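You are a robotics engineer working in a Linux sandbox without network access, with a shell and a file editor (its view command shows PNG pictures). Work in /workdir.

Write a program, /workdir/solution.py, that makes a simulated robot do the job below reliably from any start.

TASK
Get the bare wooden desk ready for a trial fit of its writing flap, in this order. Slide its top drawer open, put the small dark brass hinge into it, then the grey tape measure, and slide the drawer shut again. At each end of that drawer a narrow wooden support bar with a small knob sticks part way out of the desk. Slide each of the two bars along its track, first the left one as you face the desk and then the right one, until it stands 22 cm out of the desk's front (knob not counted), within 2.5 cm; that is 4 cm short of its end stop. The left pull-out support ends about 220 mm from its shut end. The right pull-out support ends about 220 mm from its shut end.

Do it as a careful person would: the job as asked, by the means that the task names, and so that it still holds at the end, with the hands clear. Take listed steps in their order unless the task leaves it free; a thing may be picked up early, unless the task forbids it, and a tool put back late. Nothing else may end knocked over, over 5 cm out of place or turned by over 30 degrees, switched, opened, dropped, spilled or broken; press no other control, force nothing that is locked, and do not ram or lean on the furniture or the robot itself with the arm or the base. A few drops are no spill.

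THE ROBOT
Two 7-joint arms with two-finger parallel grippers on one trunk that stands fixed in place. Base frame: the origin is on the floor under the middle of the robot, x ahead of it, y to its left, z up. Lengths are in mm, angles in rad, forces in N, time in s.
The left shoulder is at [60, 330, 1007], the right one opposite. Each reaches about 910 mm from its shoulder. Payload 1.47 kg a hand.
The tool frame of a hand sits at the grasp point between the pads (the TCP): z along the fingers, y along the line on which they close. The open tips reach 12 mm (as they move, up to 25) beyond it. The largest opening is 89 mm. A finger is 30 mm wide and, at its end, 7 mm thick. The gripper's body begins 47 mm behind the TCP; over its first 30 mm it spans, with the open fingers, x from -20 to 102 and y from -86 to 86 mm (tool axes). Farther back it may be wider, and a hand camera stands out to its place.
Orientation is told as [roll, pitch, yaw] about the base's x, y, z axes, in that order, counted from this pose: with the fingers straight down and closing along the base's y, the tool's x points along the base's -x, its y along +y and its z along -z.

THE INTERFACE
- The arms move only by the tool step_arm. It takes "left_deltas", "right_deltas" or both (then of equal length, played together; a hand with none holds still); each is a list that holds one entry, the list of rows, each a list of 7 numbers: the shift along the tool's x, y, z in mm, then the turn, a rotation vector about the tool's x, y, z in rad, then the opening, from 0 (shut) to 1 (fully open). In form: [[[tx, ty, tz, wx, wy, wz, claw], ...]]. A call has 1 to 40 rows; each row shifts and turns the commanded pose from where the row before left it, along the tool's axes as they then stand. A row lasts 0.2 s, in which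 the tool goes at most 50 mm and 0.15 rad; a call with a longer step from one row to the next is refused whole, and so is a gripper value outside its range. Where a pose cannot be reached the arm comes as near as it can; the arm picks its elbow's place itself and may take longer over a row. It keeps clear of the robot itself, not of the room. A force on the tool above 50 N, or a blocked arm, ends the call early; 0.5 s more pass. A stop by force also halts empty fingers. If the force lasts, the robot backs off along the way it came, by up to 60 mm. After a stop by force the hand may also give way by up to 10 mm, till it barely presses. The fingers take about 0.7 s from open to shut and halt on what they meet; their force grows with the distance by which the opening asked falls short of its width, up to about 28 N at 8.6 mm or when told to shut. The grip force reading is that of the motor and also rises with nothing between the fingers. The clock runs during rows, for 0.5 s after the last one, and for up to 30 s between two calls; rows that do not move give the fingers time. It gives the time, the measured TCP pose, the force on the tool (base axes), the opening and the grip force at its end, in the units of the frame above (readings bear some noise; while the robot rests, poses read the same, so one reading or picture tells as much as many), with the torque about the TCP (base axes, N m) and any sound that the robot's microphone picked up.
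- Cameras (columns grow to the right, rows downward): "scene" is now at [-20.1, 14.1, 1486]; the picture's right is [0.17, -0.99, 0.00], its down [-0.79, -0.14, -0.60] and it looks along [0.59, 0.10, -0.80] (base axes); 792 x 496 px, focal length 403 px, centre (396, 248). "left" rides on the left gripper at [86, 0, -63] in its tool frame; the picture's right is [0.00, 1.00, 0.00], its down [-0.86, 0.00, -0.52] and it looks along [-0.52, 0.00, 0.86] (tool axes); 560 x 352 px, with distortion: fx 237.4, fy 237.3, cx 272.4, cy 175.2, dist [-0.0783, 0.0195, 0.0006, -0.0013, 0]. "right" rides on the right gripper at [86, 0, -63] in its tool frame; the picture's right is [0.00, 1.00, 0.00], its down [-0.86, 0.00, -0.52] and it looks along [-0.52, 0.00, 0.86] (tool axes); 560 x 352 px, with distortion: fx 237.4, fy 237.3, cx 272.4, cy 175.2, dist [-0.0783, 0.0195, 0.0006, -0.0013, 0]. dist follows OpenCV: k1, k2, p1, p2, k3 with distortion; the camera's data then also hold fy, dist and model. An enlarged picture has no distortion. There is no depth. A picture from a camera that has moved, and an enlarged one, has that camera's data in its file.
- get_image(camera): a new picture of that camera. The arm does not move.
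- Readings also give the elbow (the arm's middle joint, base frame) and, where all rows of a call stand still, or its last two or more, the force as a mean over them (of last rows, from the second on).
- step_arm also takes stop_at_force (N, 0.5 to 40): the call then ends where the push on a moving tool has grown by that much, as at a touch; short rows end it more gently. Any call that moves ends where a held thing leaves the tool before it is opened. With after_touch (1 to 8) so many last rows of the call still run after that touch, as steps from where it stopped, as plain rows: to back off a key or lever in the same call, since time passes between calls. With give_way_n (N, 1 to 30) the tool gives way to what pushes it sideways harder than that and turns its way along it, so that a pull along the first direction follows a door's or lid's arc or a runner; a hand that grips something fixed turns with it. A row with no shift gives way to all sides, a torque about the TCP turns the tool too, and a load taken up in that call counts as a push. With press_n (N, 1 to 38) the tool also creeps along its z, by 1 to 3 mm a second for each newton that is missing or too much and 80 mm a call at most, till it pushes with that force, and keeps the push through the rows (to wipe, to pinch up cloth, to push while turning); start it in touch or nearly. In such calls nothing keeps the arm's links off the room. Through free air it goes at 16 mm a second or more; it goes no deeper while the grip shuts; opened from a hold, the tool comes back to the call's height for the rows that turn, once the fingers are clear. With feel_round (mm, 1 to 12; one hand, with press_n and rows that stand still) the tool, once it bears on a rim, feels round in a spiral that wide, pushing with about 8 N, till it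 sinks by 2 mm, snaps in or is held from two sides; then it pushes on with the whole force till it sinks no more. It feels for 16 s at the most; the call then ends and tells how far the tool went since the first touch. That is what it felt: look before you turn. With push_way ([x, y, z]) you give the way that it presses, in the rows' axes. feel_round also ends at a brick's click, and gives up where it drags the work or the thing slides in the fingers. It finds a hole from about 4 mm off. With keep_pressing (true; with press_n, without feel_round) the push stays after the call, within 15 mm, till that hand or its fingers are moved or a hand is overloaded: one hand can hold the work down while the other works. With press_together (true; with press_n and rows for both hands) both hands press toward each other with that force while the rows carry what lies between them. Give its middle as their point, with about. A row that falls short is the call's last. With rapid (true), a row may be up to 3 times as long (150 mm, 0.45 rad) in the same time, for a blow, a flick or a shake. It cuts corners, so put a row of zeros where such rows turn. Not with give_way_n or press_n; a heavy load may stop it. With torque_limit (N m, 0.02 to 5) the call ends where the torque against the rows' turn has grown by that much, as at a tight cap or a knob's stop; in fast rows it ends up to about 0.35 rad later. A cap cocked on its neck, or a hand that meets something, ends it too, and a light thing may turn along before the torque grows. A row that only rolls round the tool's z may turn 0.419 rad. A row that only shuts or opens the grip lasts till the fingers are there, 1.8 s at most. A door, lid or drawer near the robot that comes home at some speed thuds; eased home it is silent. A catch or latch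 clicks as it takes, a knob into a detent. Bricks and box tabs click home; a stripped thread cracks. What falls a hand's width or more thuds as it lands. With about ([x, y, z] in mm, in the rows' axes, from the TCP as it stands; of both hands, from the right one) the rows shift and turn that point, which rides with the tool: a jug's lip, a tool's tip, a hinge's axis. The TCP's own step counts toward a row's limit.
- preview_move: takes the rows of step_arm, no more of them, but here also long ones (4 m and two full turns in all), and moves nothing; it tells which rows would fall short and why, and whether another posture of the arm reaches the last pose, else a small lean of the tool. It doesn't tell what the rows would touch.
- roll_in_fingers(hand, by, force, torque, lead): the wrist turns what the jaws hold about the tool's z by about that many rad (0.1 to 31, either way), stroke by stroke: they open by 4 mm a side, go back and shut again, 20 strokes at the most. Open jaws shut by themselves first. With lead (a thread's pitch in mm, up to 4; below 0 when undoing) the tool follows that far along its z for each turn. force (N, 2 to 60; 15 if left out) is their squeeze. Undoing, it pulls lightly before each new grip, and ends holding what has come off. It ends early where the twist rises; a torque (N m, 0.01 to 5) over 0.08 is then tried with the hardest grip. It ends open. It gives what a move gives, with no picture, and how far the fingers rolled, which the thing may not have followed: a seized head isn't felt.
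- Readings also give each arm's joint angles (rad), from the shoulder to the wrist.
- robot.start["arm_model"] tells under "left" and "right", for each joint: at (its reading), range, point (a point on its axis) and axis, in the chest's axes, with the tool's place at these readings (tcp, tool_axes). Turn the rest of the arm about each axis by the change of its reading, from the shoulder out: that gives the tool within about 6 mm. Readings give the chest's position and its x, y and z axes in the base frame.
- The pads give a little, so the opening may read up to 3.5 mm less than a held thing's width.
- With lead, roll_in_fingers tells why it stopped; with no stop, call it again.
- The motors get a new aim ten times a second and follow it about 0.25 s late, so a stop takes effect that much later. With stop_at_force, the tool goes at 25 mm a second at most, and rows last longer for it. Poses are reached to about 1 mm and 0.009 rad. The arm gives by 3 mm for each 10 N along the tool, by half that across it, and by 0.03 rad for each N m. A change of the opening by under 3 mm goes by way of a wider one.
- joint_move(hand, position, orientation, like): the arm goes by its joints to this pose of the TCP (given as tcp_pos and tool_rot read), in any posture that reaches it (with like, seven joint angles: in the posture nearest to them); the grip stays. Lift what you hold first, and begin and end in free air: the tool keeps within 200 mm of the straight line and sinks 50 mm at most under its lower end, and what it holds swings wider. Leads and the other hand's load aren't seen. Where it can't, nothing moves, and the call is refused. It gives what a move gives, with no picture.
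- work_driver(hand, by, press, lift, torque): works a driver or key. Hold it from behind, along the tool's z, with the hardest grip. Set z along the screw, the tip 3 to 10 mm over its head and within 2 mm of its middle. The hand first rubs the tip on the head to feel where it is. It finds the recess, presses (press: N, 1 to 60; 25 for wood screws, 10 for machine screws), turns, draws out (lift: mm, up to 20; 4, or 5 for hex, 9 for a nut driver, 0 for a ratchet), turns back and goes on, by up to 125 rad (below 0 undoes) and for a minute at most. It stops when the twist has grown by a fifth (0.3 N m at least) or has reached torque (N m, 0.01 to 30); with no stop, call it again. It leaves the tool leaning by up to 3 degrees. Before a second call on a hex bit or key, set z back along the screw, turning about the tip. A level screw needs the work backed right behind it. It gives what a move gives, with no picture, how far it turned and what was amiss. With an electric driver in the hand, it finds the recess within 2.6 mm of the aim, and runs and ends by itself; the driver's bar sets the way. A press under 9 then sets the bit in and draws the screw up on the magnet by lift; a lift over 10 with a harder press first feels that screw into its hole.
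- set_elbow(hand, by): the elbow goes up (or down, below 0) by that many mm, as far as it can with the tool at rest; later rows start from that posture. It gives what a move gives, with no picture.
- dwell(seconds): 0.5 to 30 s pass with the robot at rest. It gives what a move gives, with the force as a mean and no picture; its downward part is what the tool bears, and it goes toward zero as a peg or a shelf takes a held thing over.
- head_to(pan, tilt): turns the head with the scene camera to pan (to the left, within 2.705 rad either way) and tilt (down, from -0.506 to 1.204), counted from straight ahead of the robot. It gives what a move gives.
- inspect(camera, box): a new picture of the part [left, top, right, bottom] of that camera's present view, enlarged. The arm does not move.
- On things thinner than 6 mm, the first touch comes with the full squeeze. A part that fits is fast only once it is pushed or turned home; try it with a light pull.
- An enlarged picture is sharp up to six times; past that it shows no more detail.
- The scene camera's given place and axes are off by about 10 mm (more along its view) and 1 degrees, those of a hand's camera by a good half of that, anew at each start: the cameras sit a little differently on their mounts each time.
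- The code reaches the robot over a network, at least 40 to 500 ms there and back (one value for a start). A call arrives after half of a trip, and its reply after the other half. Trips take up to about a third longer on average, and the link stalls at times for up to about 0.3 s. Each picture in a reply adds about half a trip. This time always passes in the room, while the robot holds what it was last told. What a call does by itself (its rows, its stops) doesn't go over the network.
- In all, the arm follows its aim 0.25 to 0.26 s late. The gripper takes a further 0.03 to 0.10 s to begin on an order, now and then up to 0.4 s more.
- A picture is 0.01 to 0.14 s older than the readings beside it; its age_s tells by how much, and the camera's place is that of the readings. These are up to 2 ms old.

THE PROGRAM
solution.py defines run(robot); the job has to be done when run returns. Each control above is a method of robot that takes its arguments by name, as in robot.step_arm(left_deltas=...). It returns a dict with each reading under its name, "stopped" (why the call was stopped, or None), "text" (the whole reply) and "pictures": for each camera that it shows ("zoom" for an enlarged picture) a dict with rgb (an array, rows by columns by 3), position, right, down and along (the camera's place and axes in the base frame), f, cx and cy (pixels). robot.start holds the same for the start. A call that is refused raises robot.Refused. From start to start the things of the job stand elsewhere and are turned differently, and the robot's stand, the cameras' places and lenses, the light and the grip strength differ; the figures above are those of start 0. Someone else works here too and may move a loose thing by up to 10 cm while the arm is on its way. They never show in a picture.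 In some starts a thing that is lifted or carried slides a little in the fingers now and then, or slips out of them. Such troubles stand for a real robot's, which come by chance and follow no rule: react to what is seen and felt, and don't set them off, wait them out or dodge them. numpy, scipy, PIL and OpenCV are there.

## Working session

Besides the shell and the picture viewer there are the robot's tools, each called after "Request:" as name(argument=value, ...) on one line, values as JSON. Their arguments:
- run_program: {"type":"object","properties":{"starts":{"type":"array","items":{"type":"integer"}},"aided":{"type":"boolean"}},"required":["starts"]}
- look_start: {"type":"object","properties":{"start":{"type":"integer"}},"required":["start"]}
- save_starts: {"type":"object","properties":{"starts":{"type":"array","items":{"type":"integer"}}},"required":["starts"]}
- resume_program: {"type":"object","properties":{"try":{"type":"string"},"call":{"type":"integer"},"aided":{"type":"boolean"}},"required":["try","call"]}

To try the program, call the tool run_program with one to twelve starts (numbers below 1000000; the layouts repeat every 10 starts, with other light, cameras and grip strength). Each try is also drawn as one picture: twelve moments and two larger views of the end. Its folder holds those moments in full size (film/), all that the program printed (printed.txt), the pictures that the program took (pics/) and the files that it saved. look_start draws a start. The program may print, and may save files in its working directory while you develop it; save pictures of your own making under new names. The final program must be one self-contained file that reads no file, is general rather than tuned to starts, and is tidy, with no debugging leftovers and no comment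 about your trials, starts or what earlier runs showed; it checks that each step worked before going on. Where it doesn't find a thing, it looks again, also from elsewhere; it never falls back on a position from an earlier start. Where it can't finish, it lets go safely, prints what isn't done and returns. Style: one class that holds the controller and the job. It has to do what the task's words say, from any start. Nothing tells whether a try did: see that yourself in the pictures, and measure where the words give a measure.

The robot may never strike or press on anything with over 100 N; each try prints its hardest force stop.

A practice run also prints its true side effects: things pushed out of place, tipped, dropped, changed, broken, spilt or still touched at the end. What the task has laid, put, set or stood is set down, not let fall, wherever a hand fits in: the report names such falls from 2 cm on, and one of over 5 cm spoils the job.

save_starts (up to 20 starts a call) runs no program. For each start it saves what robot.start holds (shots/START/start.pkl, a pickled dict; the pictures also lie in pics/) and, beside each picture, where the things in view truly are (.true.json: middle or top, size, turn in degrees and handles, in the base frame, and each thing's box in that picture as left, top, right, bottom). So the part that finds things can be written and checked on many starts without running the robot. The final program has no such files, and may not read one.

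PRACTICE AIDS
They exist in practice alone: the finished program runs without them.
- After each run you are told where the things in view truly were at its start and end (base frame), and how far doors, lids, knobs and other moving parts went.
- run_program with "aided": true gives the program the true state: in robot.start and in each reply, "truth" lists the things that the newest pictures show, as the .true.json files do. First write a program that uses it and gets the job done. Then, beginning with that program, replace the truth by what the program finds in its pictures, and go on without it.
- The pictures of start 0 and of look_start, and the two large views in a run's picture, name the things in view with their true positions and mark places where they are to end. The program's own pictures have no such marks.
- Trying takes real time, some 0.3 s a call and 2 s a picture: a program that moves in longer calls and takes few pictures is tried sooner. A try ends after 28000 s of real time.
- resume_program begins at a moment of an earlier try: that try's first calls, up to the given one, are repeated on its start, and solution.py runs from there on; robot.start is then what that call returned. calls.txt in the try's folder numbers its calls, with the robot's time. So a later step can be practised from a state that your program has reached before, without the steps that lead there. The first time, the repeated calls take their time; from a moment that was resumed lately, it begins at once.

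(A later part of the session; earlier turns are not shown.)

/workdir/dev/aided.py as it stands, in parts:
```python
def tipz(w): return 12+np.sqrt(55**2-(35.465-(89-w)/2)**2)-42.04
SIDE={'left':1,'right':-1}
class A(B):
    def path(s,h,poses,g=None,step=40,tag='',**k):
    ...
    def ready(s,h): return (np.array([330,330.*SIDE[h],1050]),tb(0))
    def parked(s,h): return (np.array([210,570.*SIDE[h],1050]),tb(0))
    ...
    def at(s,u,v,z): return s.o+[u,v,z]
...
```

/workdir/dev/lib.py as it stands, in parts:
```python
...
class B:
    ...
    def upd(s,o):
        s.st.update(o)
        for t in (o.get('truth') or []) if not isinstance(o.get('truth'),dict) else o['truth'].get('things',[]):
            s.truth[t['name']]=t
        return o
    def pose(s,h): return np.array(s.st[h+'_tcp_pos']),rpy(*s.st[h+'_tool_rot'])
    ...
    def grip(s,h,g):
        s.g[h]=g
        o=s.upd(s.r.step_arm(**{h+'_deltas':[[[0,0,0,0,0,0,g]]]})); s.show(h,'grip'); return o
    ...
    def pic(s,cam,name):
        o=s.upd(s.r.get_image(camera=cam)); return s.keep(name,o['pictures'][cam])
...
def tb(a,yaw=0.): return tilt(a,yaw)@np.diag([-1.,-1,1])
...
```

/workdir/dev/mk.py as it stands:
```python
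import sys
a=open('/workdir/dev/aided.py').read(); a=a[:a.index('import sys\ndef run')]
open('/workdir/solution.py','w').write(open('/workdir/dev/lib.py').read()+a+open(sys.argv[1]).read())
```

View /workdir/v/a.png

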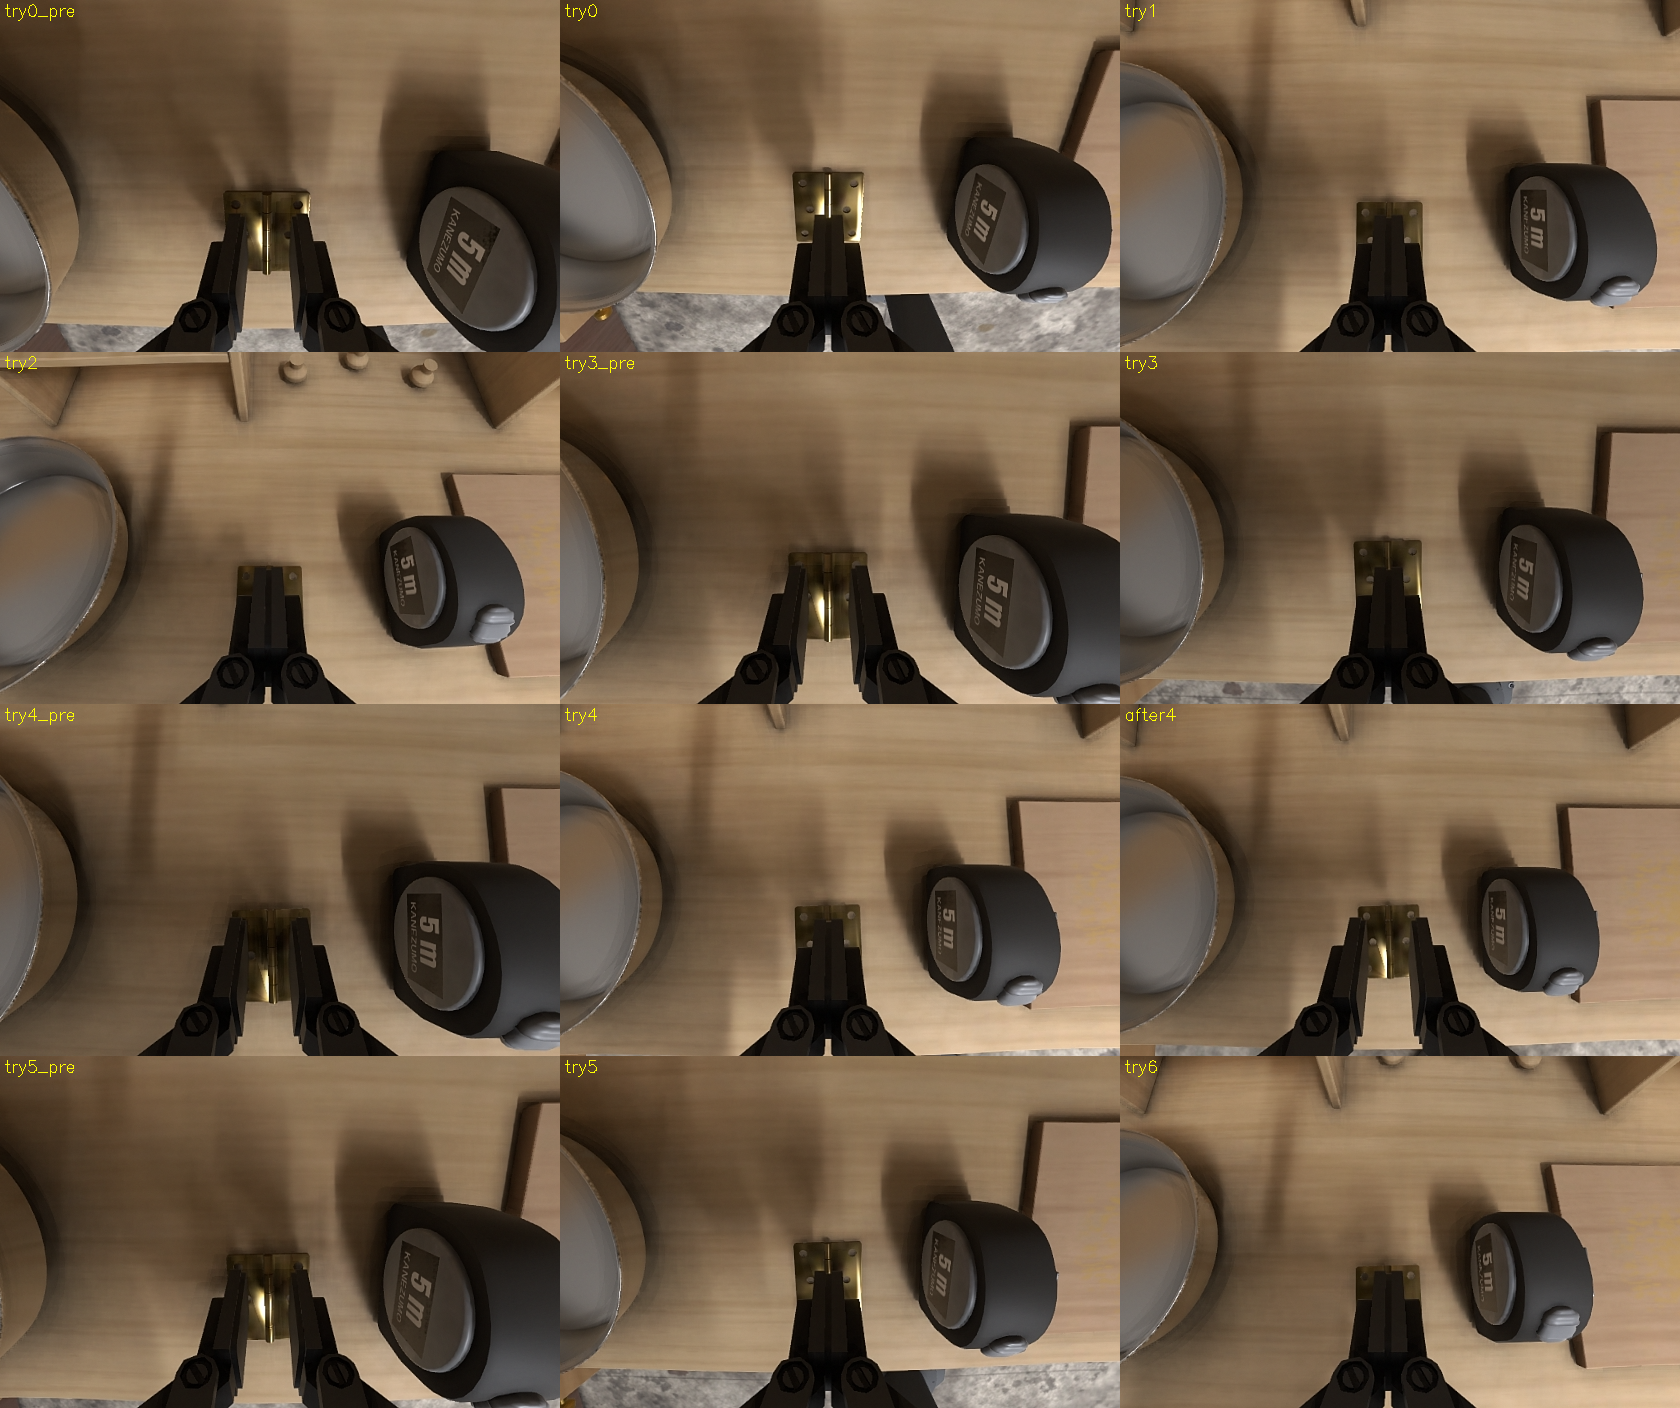

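```bash
cd /workdir; grep RESULT runs/009_start20/log.txt | cut -c1-200; grep -h "RESULT" runs/007_start3/*.txt | cut -c1-200 | head -30
```

```text
RESULT re0 tilt 5 grip 49.9 49.9 [720.0, 304.0, 793.0] -180.0 1 [790.0, 795.0]
RESULT set [718.0, 316.0, 762.0] 90.0
RESULT try0 tilt 15 grip 42.6 42.6 [718.0, 315.0, 793.0] 91.0 2 [791.0, 796.0]
RESULT after [717.0, 316.0, 762.0] 91.0 0 [24.0, 50.0, 5.0]
RESULT re1 tilt 5 grip 43.1 43.1 [717.0, 316.0, 793.0] 90.0 1 [790.0, 796.0]
RESULT set [718.0, 316.0, 762.0] 91.0
RESULT try1 tilt 35 grip 42.8 42.8 [717.0, 315.0, 792.0] 91.0 1 [789.0, 795.0]
RESULT after [717.0, 315.0, 762.0] 91.0 0 [24.0, 50.0, 5.0]
RESULT re2 tilt 5 grip 0.0 0.0 [719.0, 325.0, 762.0] 92.0 0 [760.0, 765.0]
RESULT set [721.0, 346.0, 762.0] 88.0
RESULT try2 tilt 50 grip 42.8 42.8 [722.0, 348.0, 795.0] 88.0 2 [792.0, 798.0]
RESULT after [722.0, 345.0, 762.0] 88.0 0 [24.0, 50.0, 5.0]
RESULT re3 tilt 5 grip 42.9 42.9 [722.0, 346.0, 791.0] 88.0 1 [788.0, 794.0]
RESULT set [723.0, 320.0, 762.0] 66.0
RESULT try3 tilt 40 grip 44.6 0.0 [723.0, 315.0, 762.0] 73.0 0 [760.0, 765.0]
RESULT after [723.0, 312.0, 762.0] 74.0 0 [24.0, 50.0, 5.0]
RESULT re4 tilt 5 grip 12.7 0.0 [723.0, 311.0, 762.0] 75.0 0 [760.0, 765.0]
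RESULT set [722.0, 309.0, 762.0] 75.0
RESULT try4 tilt 40 grip 44.4 0.0 [723.0, 303.0, 762.0] 78.0 0 [760.0, 765.0]
RESULT after [724.0, 300.0, 762.0] 79.0 0 [24.0, 50.0, 5.0]
RESULT re5 tilt 5 grip 0.0 0.0 [724.0, 300.0, 762.0] 79.0 0 [760.0, 765.0]
RESULT set [719.0, 298.0, 762.0] 80.0
RESULT try5 tilt 40 grip 44.0 44.0 [720.0, 299.0, 793.0] 80.0 1 [790.0, 796.0]
RESULT after [719.0, 299.0, 762.0] 80.0 0 [24.0, 50.0, 5.0]
RESULT re6 tilt 5 grip 0.0 0.0 [719.0, 299.0, 762.0] 81.0 0 [760.0, 765.0]
RESULT set [714.0, 293.0, 762.0] 82.0
RESULT try6 tilt 15 grip 0.0 0.0 [714.0, 293.0, 762.0] 82.0 0 [760.0, 765.0]
RESULT after [714.0, 294.0, 762.0] 82.0 0 [24.0, 50.0, 5.0]
RESULT re7 tilt 5 grip 0.0 0.0 [714.0, 294.0, 762.0] 82.0 0 [760.0, 765.0]
RESULT set [712.0, 294.0, 762.0] 82.0
RESULT try7 tilt 50 grip 43.5 43.5 [713.0, 292.0, 794.0] 82.0 1 [791.0, 797.0]
RESULT after [712.0, 294.0, 762.0] 83.0 0 [24.0, 50.0, 5.0]
RESULT top 764.9299235138325
RESULT drag ->[689.1, 272.9, 790.7] left t 340.7 [688.2, 273.7, 791.8] [0.001, 0.256, -3.14] F [0.8, 0.1, 2.3] w 0.0 20.7 q [0.599, 0.705, -0.562, 1.78, 0.604, 0.553, -0.291] stop None
RESULT moved [-21.8265912   -7.01975744   0.        ] 84.0
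RESULT top 764.6456309019345
RESULT drag ->[658.9, 267.0, 790.2] left t 348.6 [657.0, 266.2, 789.8] [-0.002, 0.875, -3.141] F [0.0, -0.8, 1.2] w 0.0 21.8 q [-0.166, 0.709, 0.443, 2.246, 0.483, -0.742, -0.478] stop None
RESULT moved [-10.1734088   -3.98024256   0.        ] 83.0
```

```bash
cd /workdir; cat > dev/e9.py <<'EOF'
import sys
def run(robot):
    sys.stdout=open('log.txt','w',buffering=1)
    s=A(robot); h='left'
    m=np.array(s.truth['top desk drawer']['handles']).mean(0); s.o=np.array([m[0]+20,m[1],0])
    for k in SIDE:
        p,R=s.pose(k); s.path(k,[(np.array([340,SIDE[k]*max(SIDE[k]*p[1],200),1050]),R)])
        s.upd(robot.joint_move(hand=k,position=s.parked(k)[0].tolist(),orientation=[0,0,np.pi],like=[-.5,-.78,-.33,2.4,-.23,1.5,-.7]))
    def centre(name='tmp'):
        s.pic(h,name); t=s.truth['brass hinge']; c=np.array(t['centre']); y=np.radians(t['yaw'])
        return c-10*np.array([np.cos(y),np.sin(y),0]),t['yaw'],t
    def grasp(c,yaw,a,up=0,w=66,wc=50):
        R=tb(a,yaw); p=c-R@[-15+min(15,2/np.tan(np.radians(a))),0,tipz(wc)]; p[2]=760+up-(R@[-15,0,tipz(w)])[2]; return p,R
    def pick(c,yaw,a,wc,name,rise=0):
        w=wc+14
        s.path(h,[grasp(c,yaw,a,30),grasp(c,yaw,a,8,w,wc)],g=w/89); s.path(h,[grasp(c,yaw,a,-6,w,wc)],step=2,stop_at_force=3)
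        p,R=s.pose(h); R=tb(a,yaw); z0=(p+R@[-15,0,tipz(w)])[2]
        ws=list(np.arange(w-3.2,wc-10,-3.2))+[0]; n=4
        rows=[[*map(float,R.T@[0,0,rise/n if i<n else 0]),0,0,0,float(x/89)] for i,x in enumerate(ws)]
        s.upd(robot.step_arm(left_deltas=[rows])); s.g[h]=0; w1=s.st[h+'_grip_width']; p,_=s.pose(h); f=s.st[h+'_ft_force']; st=s.st['stopped']
        s.path(h,[(p+[0,0,30],R)],step=12); s.path(h,[(p+[-40,0,30],R),(p+[0,0,30],R)],step=30)
        c2,y2,t=centre(name); print('RESULT',name,'tilt',a,'rise',rise,'z0 %.1f'%z0,'grip',w1,f,st,s.st[h+'_grip_width'],t['centre'],t['yaw'],t['tilt'],t['foot_top_z'])
        return p,R
    def put(p,R,w=60):
        s.path(h,[(p+[0,0,8],R)],step=15); s.path(h,[(p+[0,0,-6],R)],step=2,stop_at_force=3); s.grip(h,w/89); s.path(h,[(p+[0,0,40],R)])
    s.path(h,[s.ready(h),(s.at(70,90,900),tb(10)),(s.at(92,90,820),tb(10))],g=.7)
    home=s.at(80,95,760)
    c,y,t=centre(); s.path(h,[grasp(c,0,4,60)]); p,R=pick(c,0,4,50,'re')
    s.path(h,[(p+[0,0,70],R),(grasp(home,90,4,70)[0],tb(4,90))]); q=grasp(home,90,4,0)[0]; q[2]=p[2]; put(q,tb(4,90),66); s.path(h,[(q+[0,0,80],tb(4,90))])
    for k,(a,skew,rise) in enumerate(((10,0,0),(10,6,0),(25,-6,0),(40,6,0),(50,-6,0),(25,12,0),(25,-20,0),(10,-4,1),(25,4,1),(40,-4,1),(25,0,2))):
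        c,y,t=centre(); y=y%180-90
        s.path(h,[grasp(c,y+skew,a,70)],g=66/89); centre('hov%d'%k); print('RESULT skew',skew)
        p,R=pick(c,y+skew,a,43 if abs(skew)<10 else 47,'try%d'%k,rise); put(p,R)
    for k,(a,d,off) in enumerate(((15,(60,0),(0,0)),(30,(-60,0),(0,0)),(15,(60,20),(0,12)),(45,(-60,-20),(0,12)),(25,(40,0),(0,0)),(25,(-40,0),(0,-12)))):
        c,y,t=centre(); c0=c.copy(); c[:2]+=off; s.path(h,[grasp(c,0,a,50,0,0),grasp(c,0,a,12,0,0)],g=0); s.path(h,[grasp(c,0,a,-3,0,0)],step=2,stop_at_force=4)
        p,R=s.pose(h); R=tb(a)
        s.path(h,[(p+[*d,0],R)],step=6,press_n=6,push_way=list(map(float,R.T@[0,0,-1])),tag='RESULT drag'); p,_=s.pose(h); s.path(h,[(p+[0,0,60],R)],g=0); c2,y2,t=centre('drag%d'%k); print('RESULT moved',a,d,c2-c0,y,y2)
EOF
python3 dev/mk.py dev/e9.py
```

```text
(no output)
```

Request:
run_program(starts=[20], aided=true)

```text
start 20: the program ran to its end; ended at 279 s after 198 calls; force stops 1, the hardest at 50 N; side effects: none; picture: runs/012_start20/film.png
truly, at the start (base frame, mm): top desk drawer middle [811.0, 212.0, 670.0], slid to 0.0 (shut 0.0, open 300.0); brass hinge middle [721.0, 302.0, 762.0], turned 180.0 degrees; tape measure middle [730.0, 212.0, 793.0], turned 180.0 degrees; left pull-out support middle [749.0, 600.0, 686.0], slid to 100.0 (shut 0.0, open 260.0); right pull-out support middle [749.0, -176.0, 686.0], slid to 100.0 (shut 0.0, open 260.0); dusty shelf board middle [745.0, 12.0, 764.0], turned -89.0 degrees; steel parts dish middle [745.0, 462.0, 781.0], turned 180.0 degrees
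truly, at the end (base frame, mm): top desk drawer middle [811.0, 212.0, 670.0], slid to 0.0 (shut 0.0, open 300.0); brass hinge middle [729.0, 297.0, 762.0], turned -94.0 degrees; tape measure middle [730.0, 212.0, 793.0], turned 180.0 degrees; left pull-out support middle [749.0, 600.0, 686.0], slid to 100.0 (shut 0.0, open 260.0); right pull-out support middle [749.0, -176.0, 686.0], slid to 100.0 (shut 0.0, open 260.0); steel parts dish middle [745.0, 462.0, 781.0], turned 180.0 degrees; small wooden knob middle [919.0, 281.0, 770.0], turned 180.0 degrees; small wooden knob middle [939.0, 221.0, 770.0], turned 180.0 degrees; small wooden knob middle [919.0, 161.0, 770.0], turned 180.0 degrees; dusty shelf board middle [745.0, 12.0, 764.0], turned -89.0 degrees; second desk drawer middle [809.0, 212.0, 525.0], slid to 0.0 (shut 0.0, open 300.0); stripped maple desk middle [860.0, 212.0, 530.0], turned -90.0 degrees; dyed sample board middle [960.0, 482.0, 1067.0], turned -87.0 degrees
truly, parts that move: top desk drawer slides from 0 (shut) to 300 (open) mm: 0 at the start, 0 to 0 on the way, 0 at the end; left pull-out support slides from 0 (shut) to 260 (open) mm: 100 at the start, 100 to 100 on the way, 100 at the end; right pull-out support slides from 0 (shut) to 260 (open) mm: 100 at the start, 100 to 100 on the way, 100 at the end; second desk drawer slides from 0 (shut) to 300 (open) mm: 0 at the start, 0 to 0 on the way, 0 at the end; third desk drawer slides from 0 (shut) to 300 (open) mm: 0 at the start, 0 to 0 on the way, 0 at the end
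```

```bash
cd /workdir; grep RESULT runs/012_start20/log.txt | cut -c1-170
```

```text
RESULT re tilt 4 rise 0 z0 760.3 grip 49.6 [-0.2, 0.1, 5.2] None 49.6 [722.0, 303.0, 791.0] -180.0 1 [789.0, 794.0]
RESULT skew 0
RESULT try0 tilt 10 rise 0 z0 760.3 grip 42.9 [-2.3, 0.1, 5.0] None 42.9 [718.0, 297.0, 793.0] -90.0 2 [790.0, 795.0]
RESULT skew 6
RESULT try1 tilt 10 rise 0 z0 760.2 grip 43.5 [-0.9, -0.2, 2.9] None 43.5 [716.0, 297.0, 793.0] -90.0 2 [790.0, 796.0]
RESULT skew -6
RESULT try2 tilt 25 rise 0 z0 760.3 grip 43.3 [-0.5, -0.9, 3.7] None 43.3 [719.0, 294.0, 793.0] -90.0 2 [790.0, 796.0]
RESULT skew 6
RESULT try3 tilt 40 rise 0 z0 760.3 grip 42.9 [0.4, -0.1, 3.5] None 42.9 [719.0, 295.0, 794.0] -90.0 1 [791.0, 797.0]
RESULT skew -6
RESULT try4 tilt 50 rise 0 z0 760.5 grip 43.1 [-0.7, -0.1, 3.6] None 43.1 [718.0, 297.0, 794.0] -91.0 2 [791.0, 797.0]
RESULT skew 12
RESULT try5 tilt 25 rise 0 z0 760.3 grip 44.1 [-2.1, 0.7, 5.0] None 0.0 [720.0, 293.0, 762.0] -88.0 0 [760.0, 765.0]
RESULT skew -20
RESULT try6 tilt 25 rise 0 z0 760.4 grip 0.0 [-0.5, 0.4, 2.2] stopped in row 8 (left hand): the force on the tool passed its limit at 50 N (the readings are from after th
RESULT skew -4
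RESULT try7 tilt 10 rise 1 z0 760.5 grip 43.1 [-0.2, -0.1, 4.0] None 43.1 [726.0, 293.0, 792.0] -92.0 1 [789.0, 795.0]
RESULT skew 4
RESULT try8 tilt 25 rise 1 z0 760.3 grip 43.2 [0.7, -1.1, 2.4] None 43.2 [725.0, 294.0, 791.0] -93.0 2 [789.0, 794.0]
RESULT skew -4
RESULT try9 tilt 40 rise 1 z0 760.3 grip 43.2 [0.3, 0.4, -0.2] None 43.2 [726.0, 295.0, 794.0] -93.0 2 [791.0, 797.0]
RESULT skew 0
RESULT try10 tilt 25 rise 2 z0 760.3 grip 42.8 [1.0, -0.7, 0.3] None 42.8 [727.0, 298.0, 793.0] -93.0 2 [790.0, 796.0]
RESULT drag ->[790.1, 309.4, 792.2] left t 235.4 [789.7, 309.8, 791.6] [0.002, 0.26, -3.137] F [-2.1, 0.0, 6.5] w 0.0 23.0 q [-0.075, 0.939, 0.155, 1.234, -0.192, 0.721, 
RESULT moved 15 (60, 0) [48.17420518 -1.01065484  0.        ] -93.0 -94.0
RESULT drag ->[714.4, 307.5, 793.2] left t 244.0 [716.5, 307.3, 793.0] [-0.004, 0.531, 3.138] F [2.0, 0.7, 4.2] w 0.0 22.3 q [-0.012, 0.632, 0.021, 1.927, -0.276, 0.054, 
RESULT moved 30 (-60, 0) [-56.   0.   0.] -94.0 -94.0
RESULT drag ->[780.0, 339.6, 789.8] left t 253.2 [779.8, 339.1, 789.7] [0.003, 0.26, -3.141] F [-2.2, -0.1, 5.8] w 0.0 22.3 q [-0.119, 0.902, 0.15, 1.309, -0.164, 0.681, 
RESULT moved 15 (60, 20) [51.17399269 16.98630648  0.        ] -94.0 -95.0
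RESULT drag ->[702.5, 316.8, 790.4] left t 262.3 [703.7, 316.3, 790.3] [-0.003, 0.796, -3.142] F [1.6, 0.9, 5.8] w 0.0 22.2 q [0.15, 0.679, -0.161, 2.114, -0.117, -0.445,
RESULT moved 45 (-60, -20) [-47.52256246 -16.96803871   0.        ] -95.0 -92.0
RESULT drag ->[763.4, 308.4, 793.4] left t 269.9 [763.0, 308.4, 792.7] [-0.005, 0.437, -3.142] F [-2.4, 0.5, 6.8] w 0.0 23.2 q [-0.017, 0.764, 0.052, 1.628, -0.15, 0.316,
RESULT moved 25 (40, 0) [3.88255291e+01 4.56868137e-03 0.00000000e+00] -92.0 -91.0
RESULT drag ->[722.3, 296.8, 791.1] left t 277.5 [724.1, 296.4, 790.7] [-0.004, 0.45, 3.136] F [2.2, 0.3, 5.7] w 0.0 22.0 q [0.017, 0.66, 0.028, 1.831, -0.164, 0.202, 0.1
RESULT moved 25 (-40, 0) [-32.47695933  -1.02283645   0.        ] -91.0 -94.0
```

```bash
cd /workdir; cat > v/feat.py <<'EOF'
import sys,pickle,cv2,numpy as np
rows=[]
for f in sys.argv[1:]:
    p=pickle.load(open(f,'rb')); im=cv2.GaussianBlur(p['rgb'].astype(np.float32),(0,0),.8)
    L=np.log(im+6)
    warm=L[...,0]-L[...,2]; yel=(L[...,1]-L[...,2])-(L[...,0]-L[...,1])
    a=[p['rgb'][:,:,::-1]]+[cv2.applyColorMap(np.clip(x*255,0,255).astype(np.uint8),cv2.COLORMAP_TURBO) for x in ((warm+.2)/1.2,(yel+.2)/.8)]
    rows.append(np.hstack([cv2.resize(x,(560,352)) for x in a]))
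cv2.imwrite('v/a.png',np.vstack(rows))
EOF
python3 v/feat.py runs/008_start24/{first,knob_a}.pkl runs/008_start29/{ovz,h0_b}.pkl runs/008_start20/{h0_c,t0_e}.pkl
```

```text
(no output)
```

View /workdir/v/a.png

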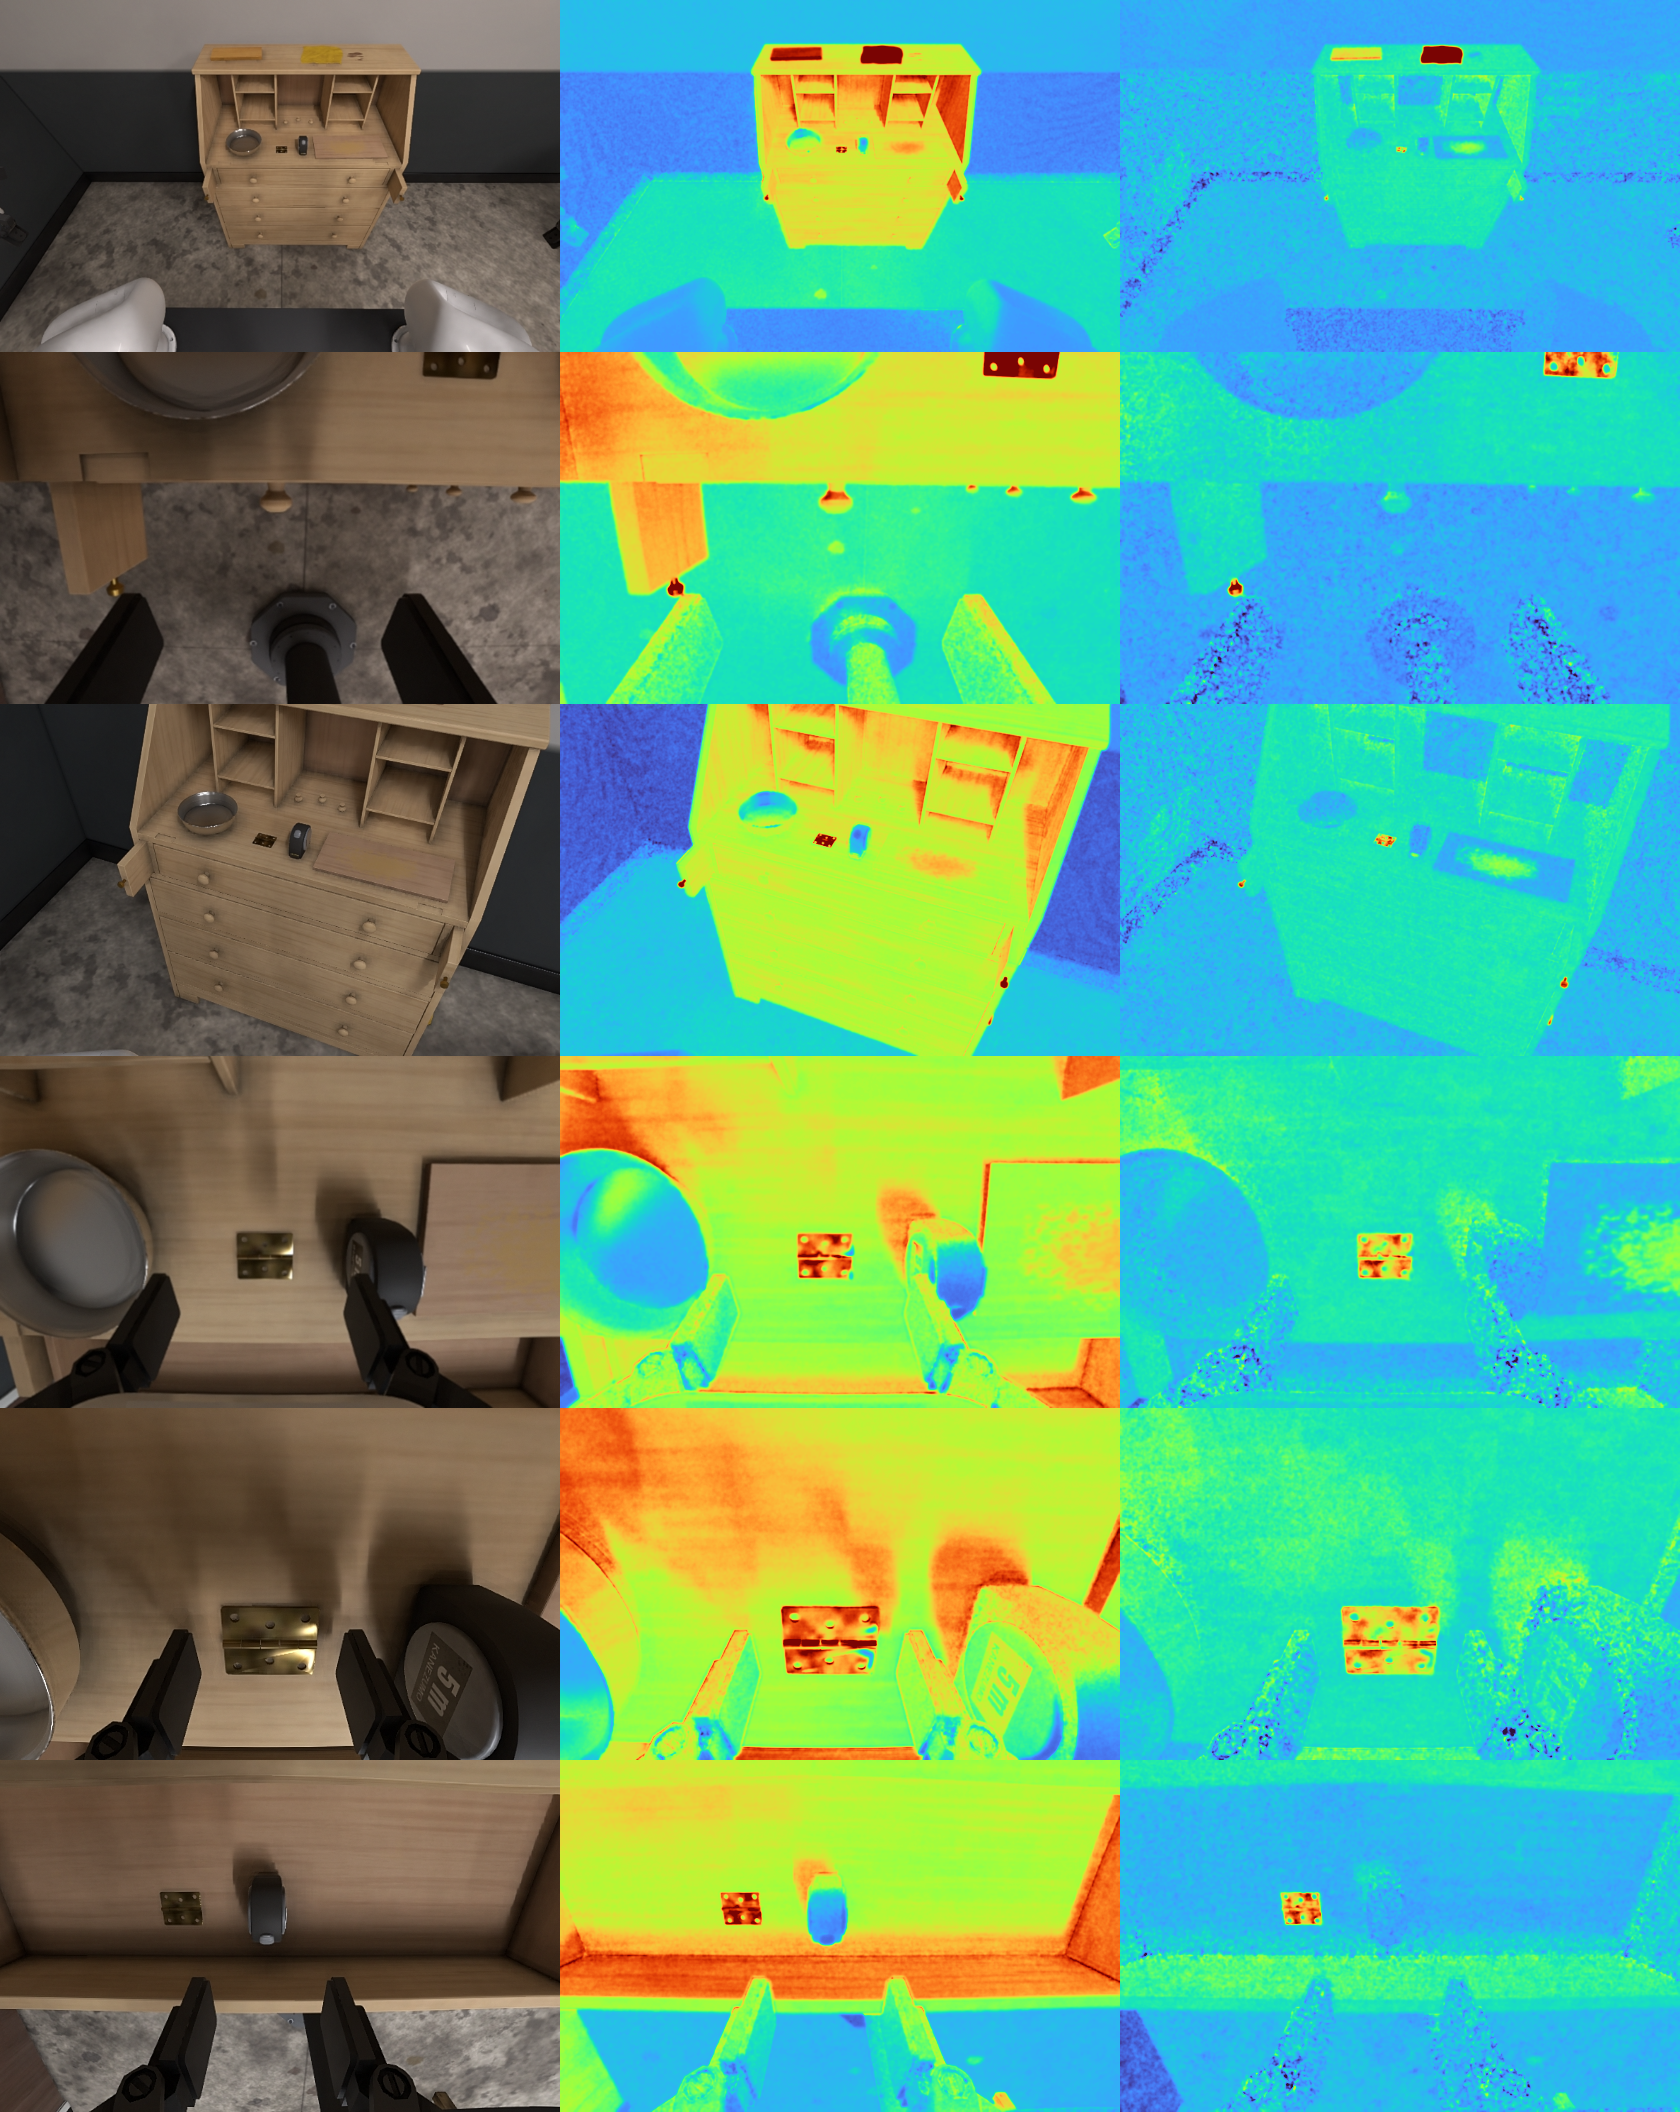

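```bash
cd /workdir; python3 -c "
import pickle,pprint,glob
seen={}
for f in glob.glob('runs/0*/*.pkl'):
    d=pickle.load(open(f,'rb'))
    if 'truth' in d and '20' in f.split('/')[1][-2:]:
        for k,v in d['truth'].items(): seen.setdefault(k,v)
for k,v in seen.items(): print(v)
"
python3 - <<'EOF'
import pickle,cv2,numpy as np
ims=[]
for f,box in (('runs/011_start20/try0',(360,110,560,330)),('runs/011_start20/try2',(360,130,560,350)),('runs/008_start29/t0_c',(170,110,370,330)),('runs/008_start20/h0_a',(20,132,220,352)),('runs/008_start29/h0_c',(40,132,240,352)),('runs/008_start24/knob_b',(160,60,360,280))):
    im=cv2.imread(f+'.png')[box[1]:box[3],box[0]:box[2]]
    ims.append(cv2.resize((255*(im/255.)**.6).astype(np.uint8),None,fx=2.7,fy=2.7,interpolation=cv2.INTER_CUBIC))
cv2.imwrite('v/a.png',np.vstack([np.hstack(ims[:3]),np.hstack(ims[3:])]))
EOF
```

```text
{'name': 'top desk drawer', 'centre': [811.0, 212.0, 670.0], 'handles': [[618.0, 2.0, 686.0], [618.0, 422.0, 686.0]], 'moves': 'slides', 'axis': [-1.0, 0.0, 0.0], 'now': 0.0, 'shut_open': [0.0, 300.0]}
{'name': 'brass hinge', 'centre': [718.0, 314.0, 762.0], 'size': [24.0, 50.0, 5.0], 'yaw': 90.0, 'tilt': 0, 'foot_top_z': [760.0, 765.0]}
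{'name': 'tape measure', 'centre': [730.0, 212.0, 793.0], 'size': [72.0, 32.0, 67.0], 'yaw': 180.0, 'tilt': 1, 'foot_top_z': [760.0, 827.0]}
{'name': 'left pull-out support', 'centre': [749.0, 600.0, 686.0], 'handles': [[522.0, 600.0, 690.0]], 'moves': 'slides', 'axis': [-1.0, 0.0, 0.0], 'now': 100.0, 'shut_open': [0.0, 260.0]}
{'name': 'right pull-out support', 'centre': [749.0, -176.0, 686.0], 'handles': [[522.0, -176.0, 690.0]], 'moves': 'slides', 'axis': [-1.0, 0.0, 0.0], 'now': 100.0, 'shut_open': [0.0, 260.0]}
{'name': 'dusty shelf board', 'centre': [745.0, 12.0, 764.0], 'size': [300.0, 140.0, 9.0], 'yaw': -89.0, 'tilt': 0, 'foot_top_z': [760.0, 769.0]}
{'name': 'steel parts dish', 'centre': [745.0, 462.0, 781.0], 'size': [150.0, 146.0, 42.0], 'yaw': 180.0, 'tilt': 0, 'foot_top_z': [760.0, 802.0]}
{'name': 'small wooden knob', 'centre': [919.0, 161.0, 770.0], 'size': [23.0, 23.0, 21.0], 'yaw': 180.0, 'tilt': 8, 'foot_top_z': [758.0, 783.0]}
{'name': 'second desk drawer', 'centre': [809.0, 212.0, 525.0], 'handles': [[618.0, 2.0, 544.0], [618.0, 422.0, 544.0]], 'moves': 'slides', 'axis': [-1.0, 0.0, 0.0], 'now': 0.0, 'shut_open': [0.0, 300.0]}
{'name': 'stripped maple desk', 'centre': [860.0, 212.0, 530.0], 'size': [856.0, 440.0, 1060.0], 'yaw': -90.0, 'tilt': 0, 'foot_top_z': [0.0, 1060.0]}
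{'name': 'dyed sample board', 'centre': [960.0, 482.0, 1067.0], 'size': [200.0, 90.0, 14.0], 'yaw': -87.0, 'tilt': 0, 'foot_top_z': [1060.0, 1074.0]}
{'name': 'third desk drawer', 'centre': [809.0, 212.0, 362.0], 'handles': [[618.0, 2.0, 381.0], [618.0, 422.0, 381.0]], 'moves': 'slides', 'axis': [-1.0, 0.0, 0.0], 'now': 0.0, 'shut_open': [0.0, 300.0]}
{'name': 'inside of the top desk drawer', 'top': [610.0, 212.0, 642.0], 'size': [280.0, 666.0], 'yaw': 180.0}
```

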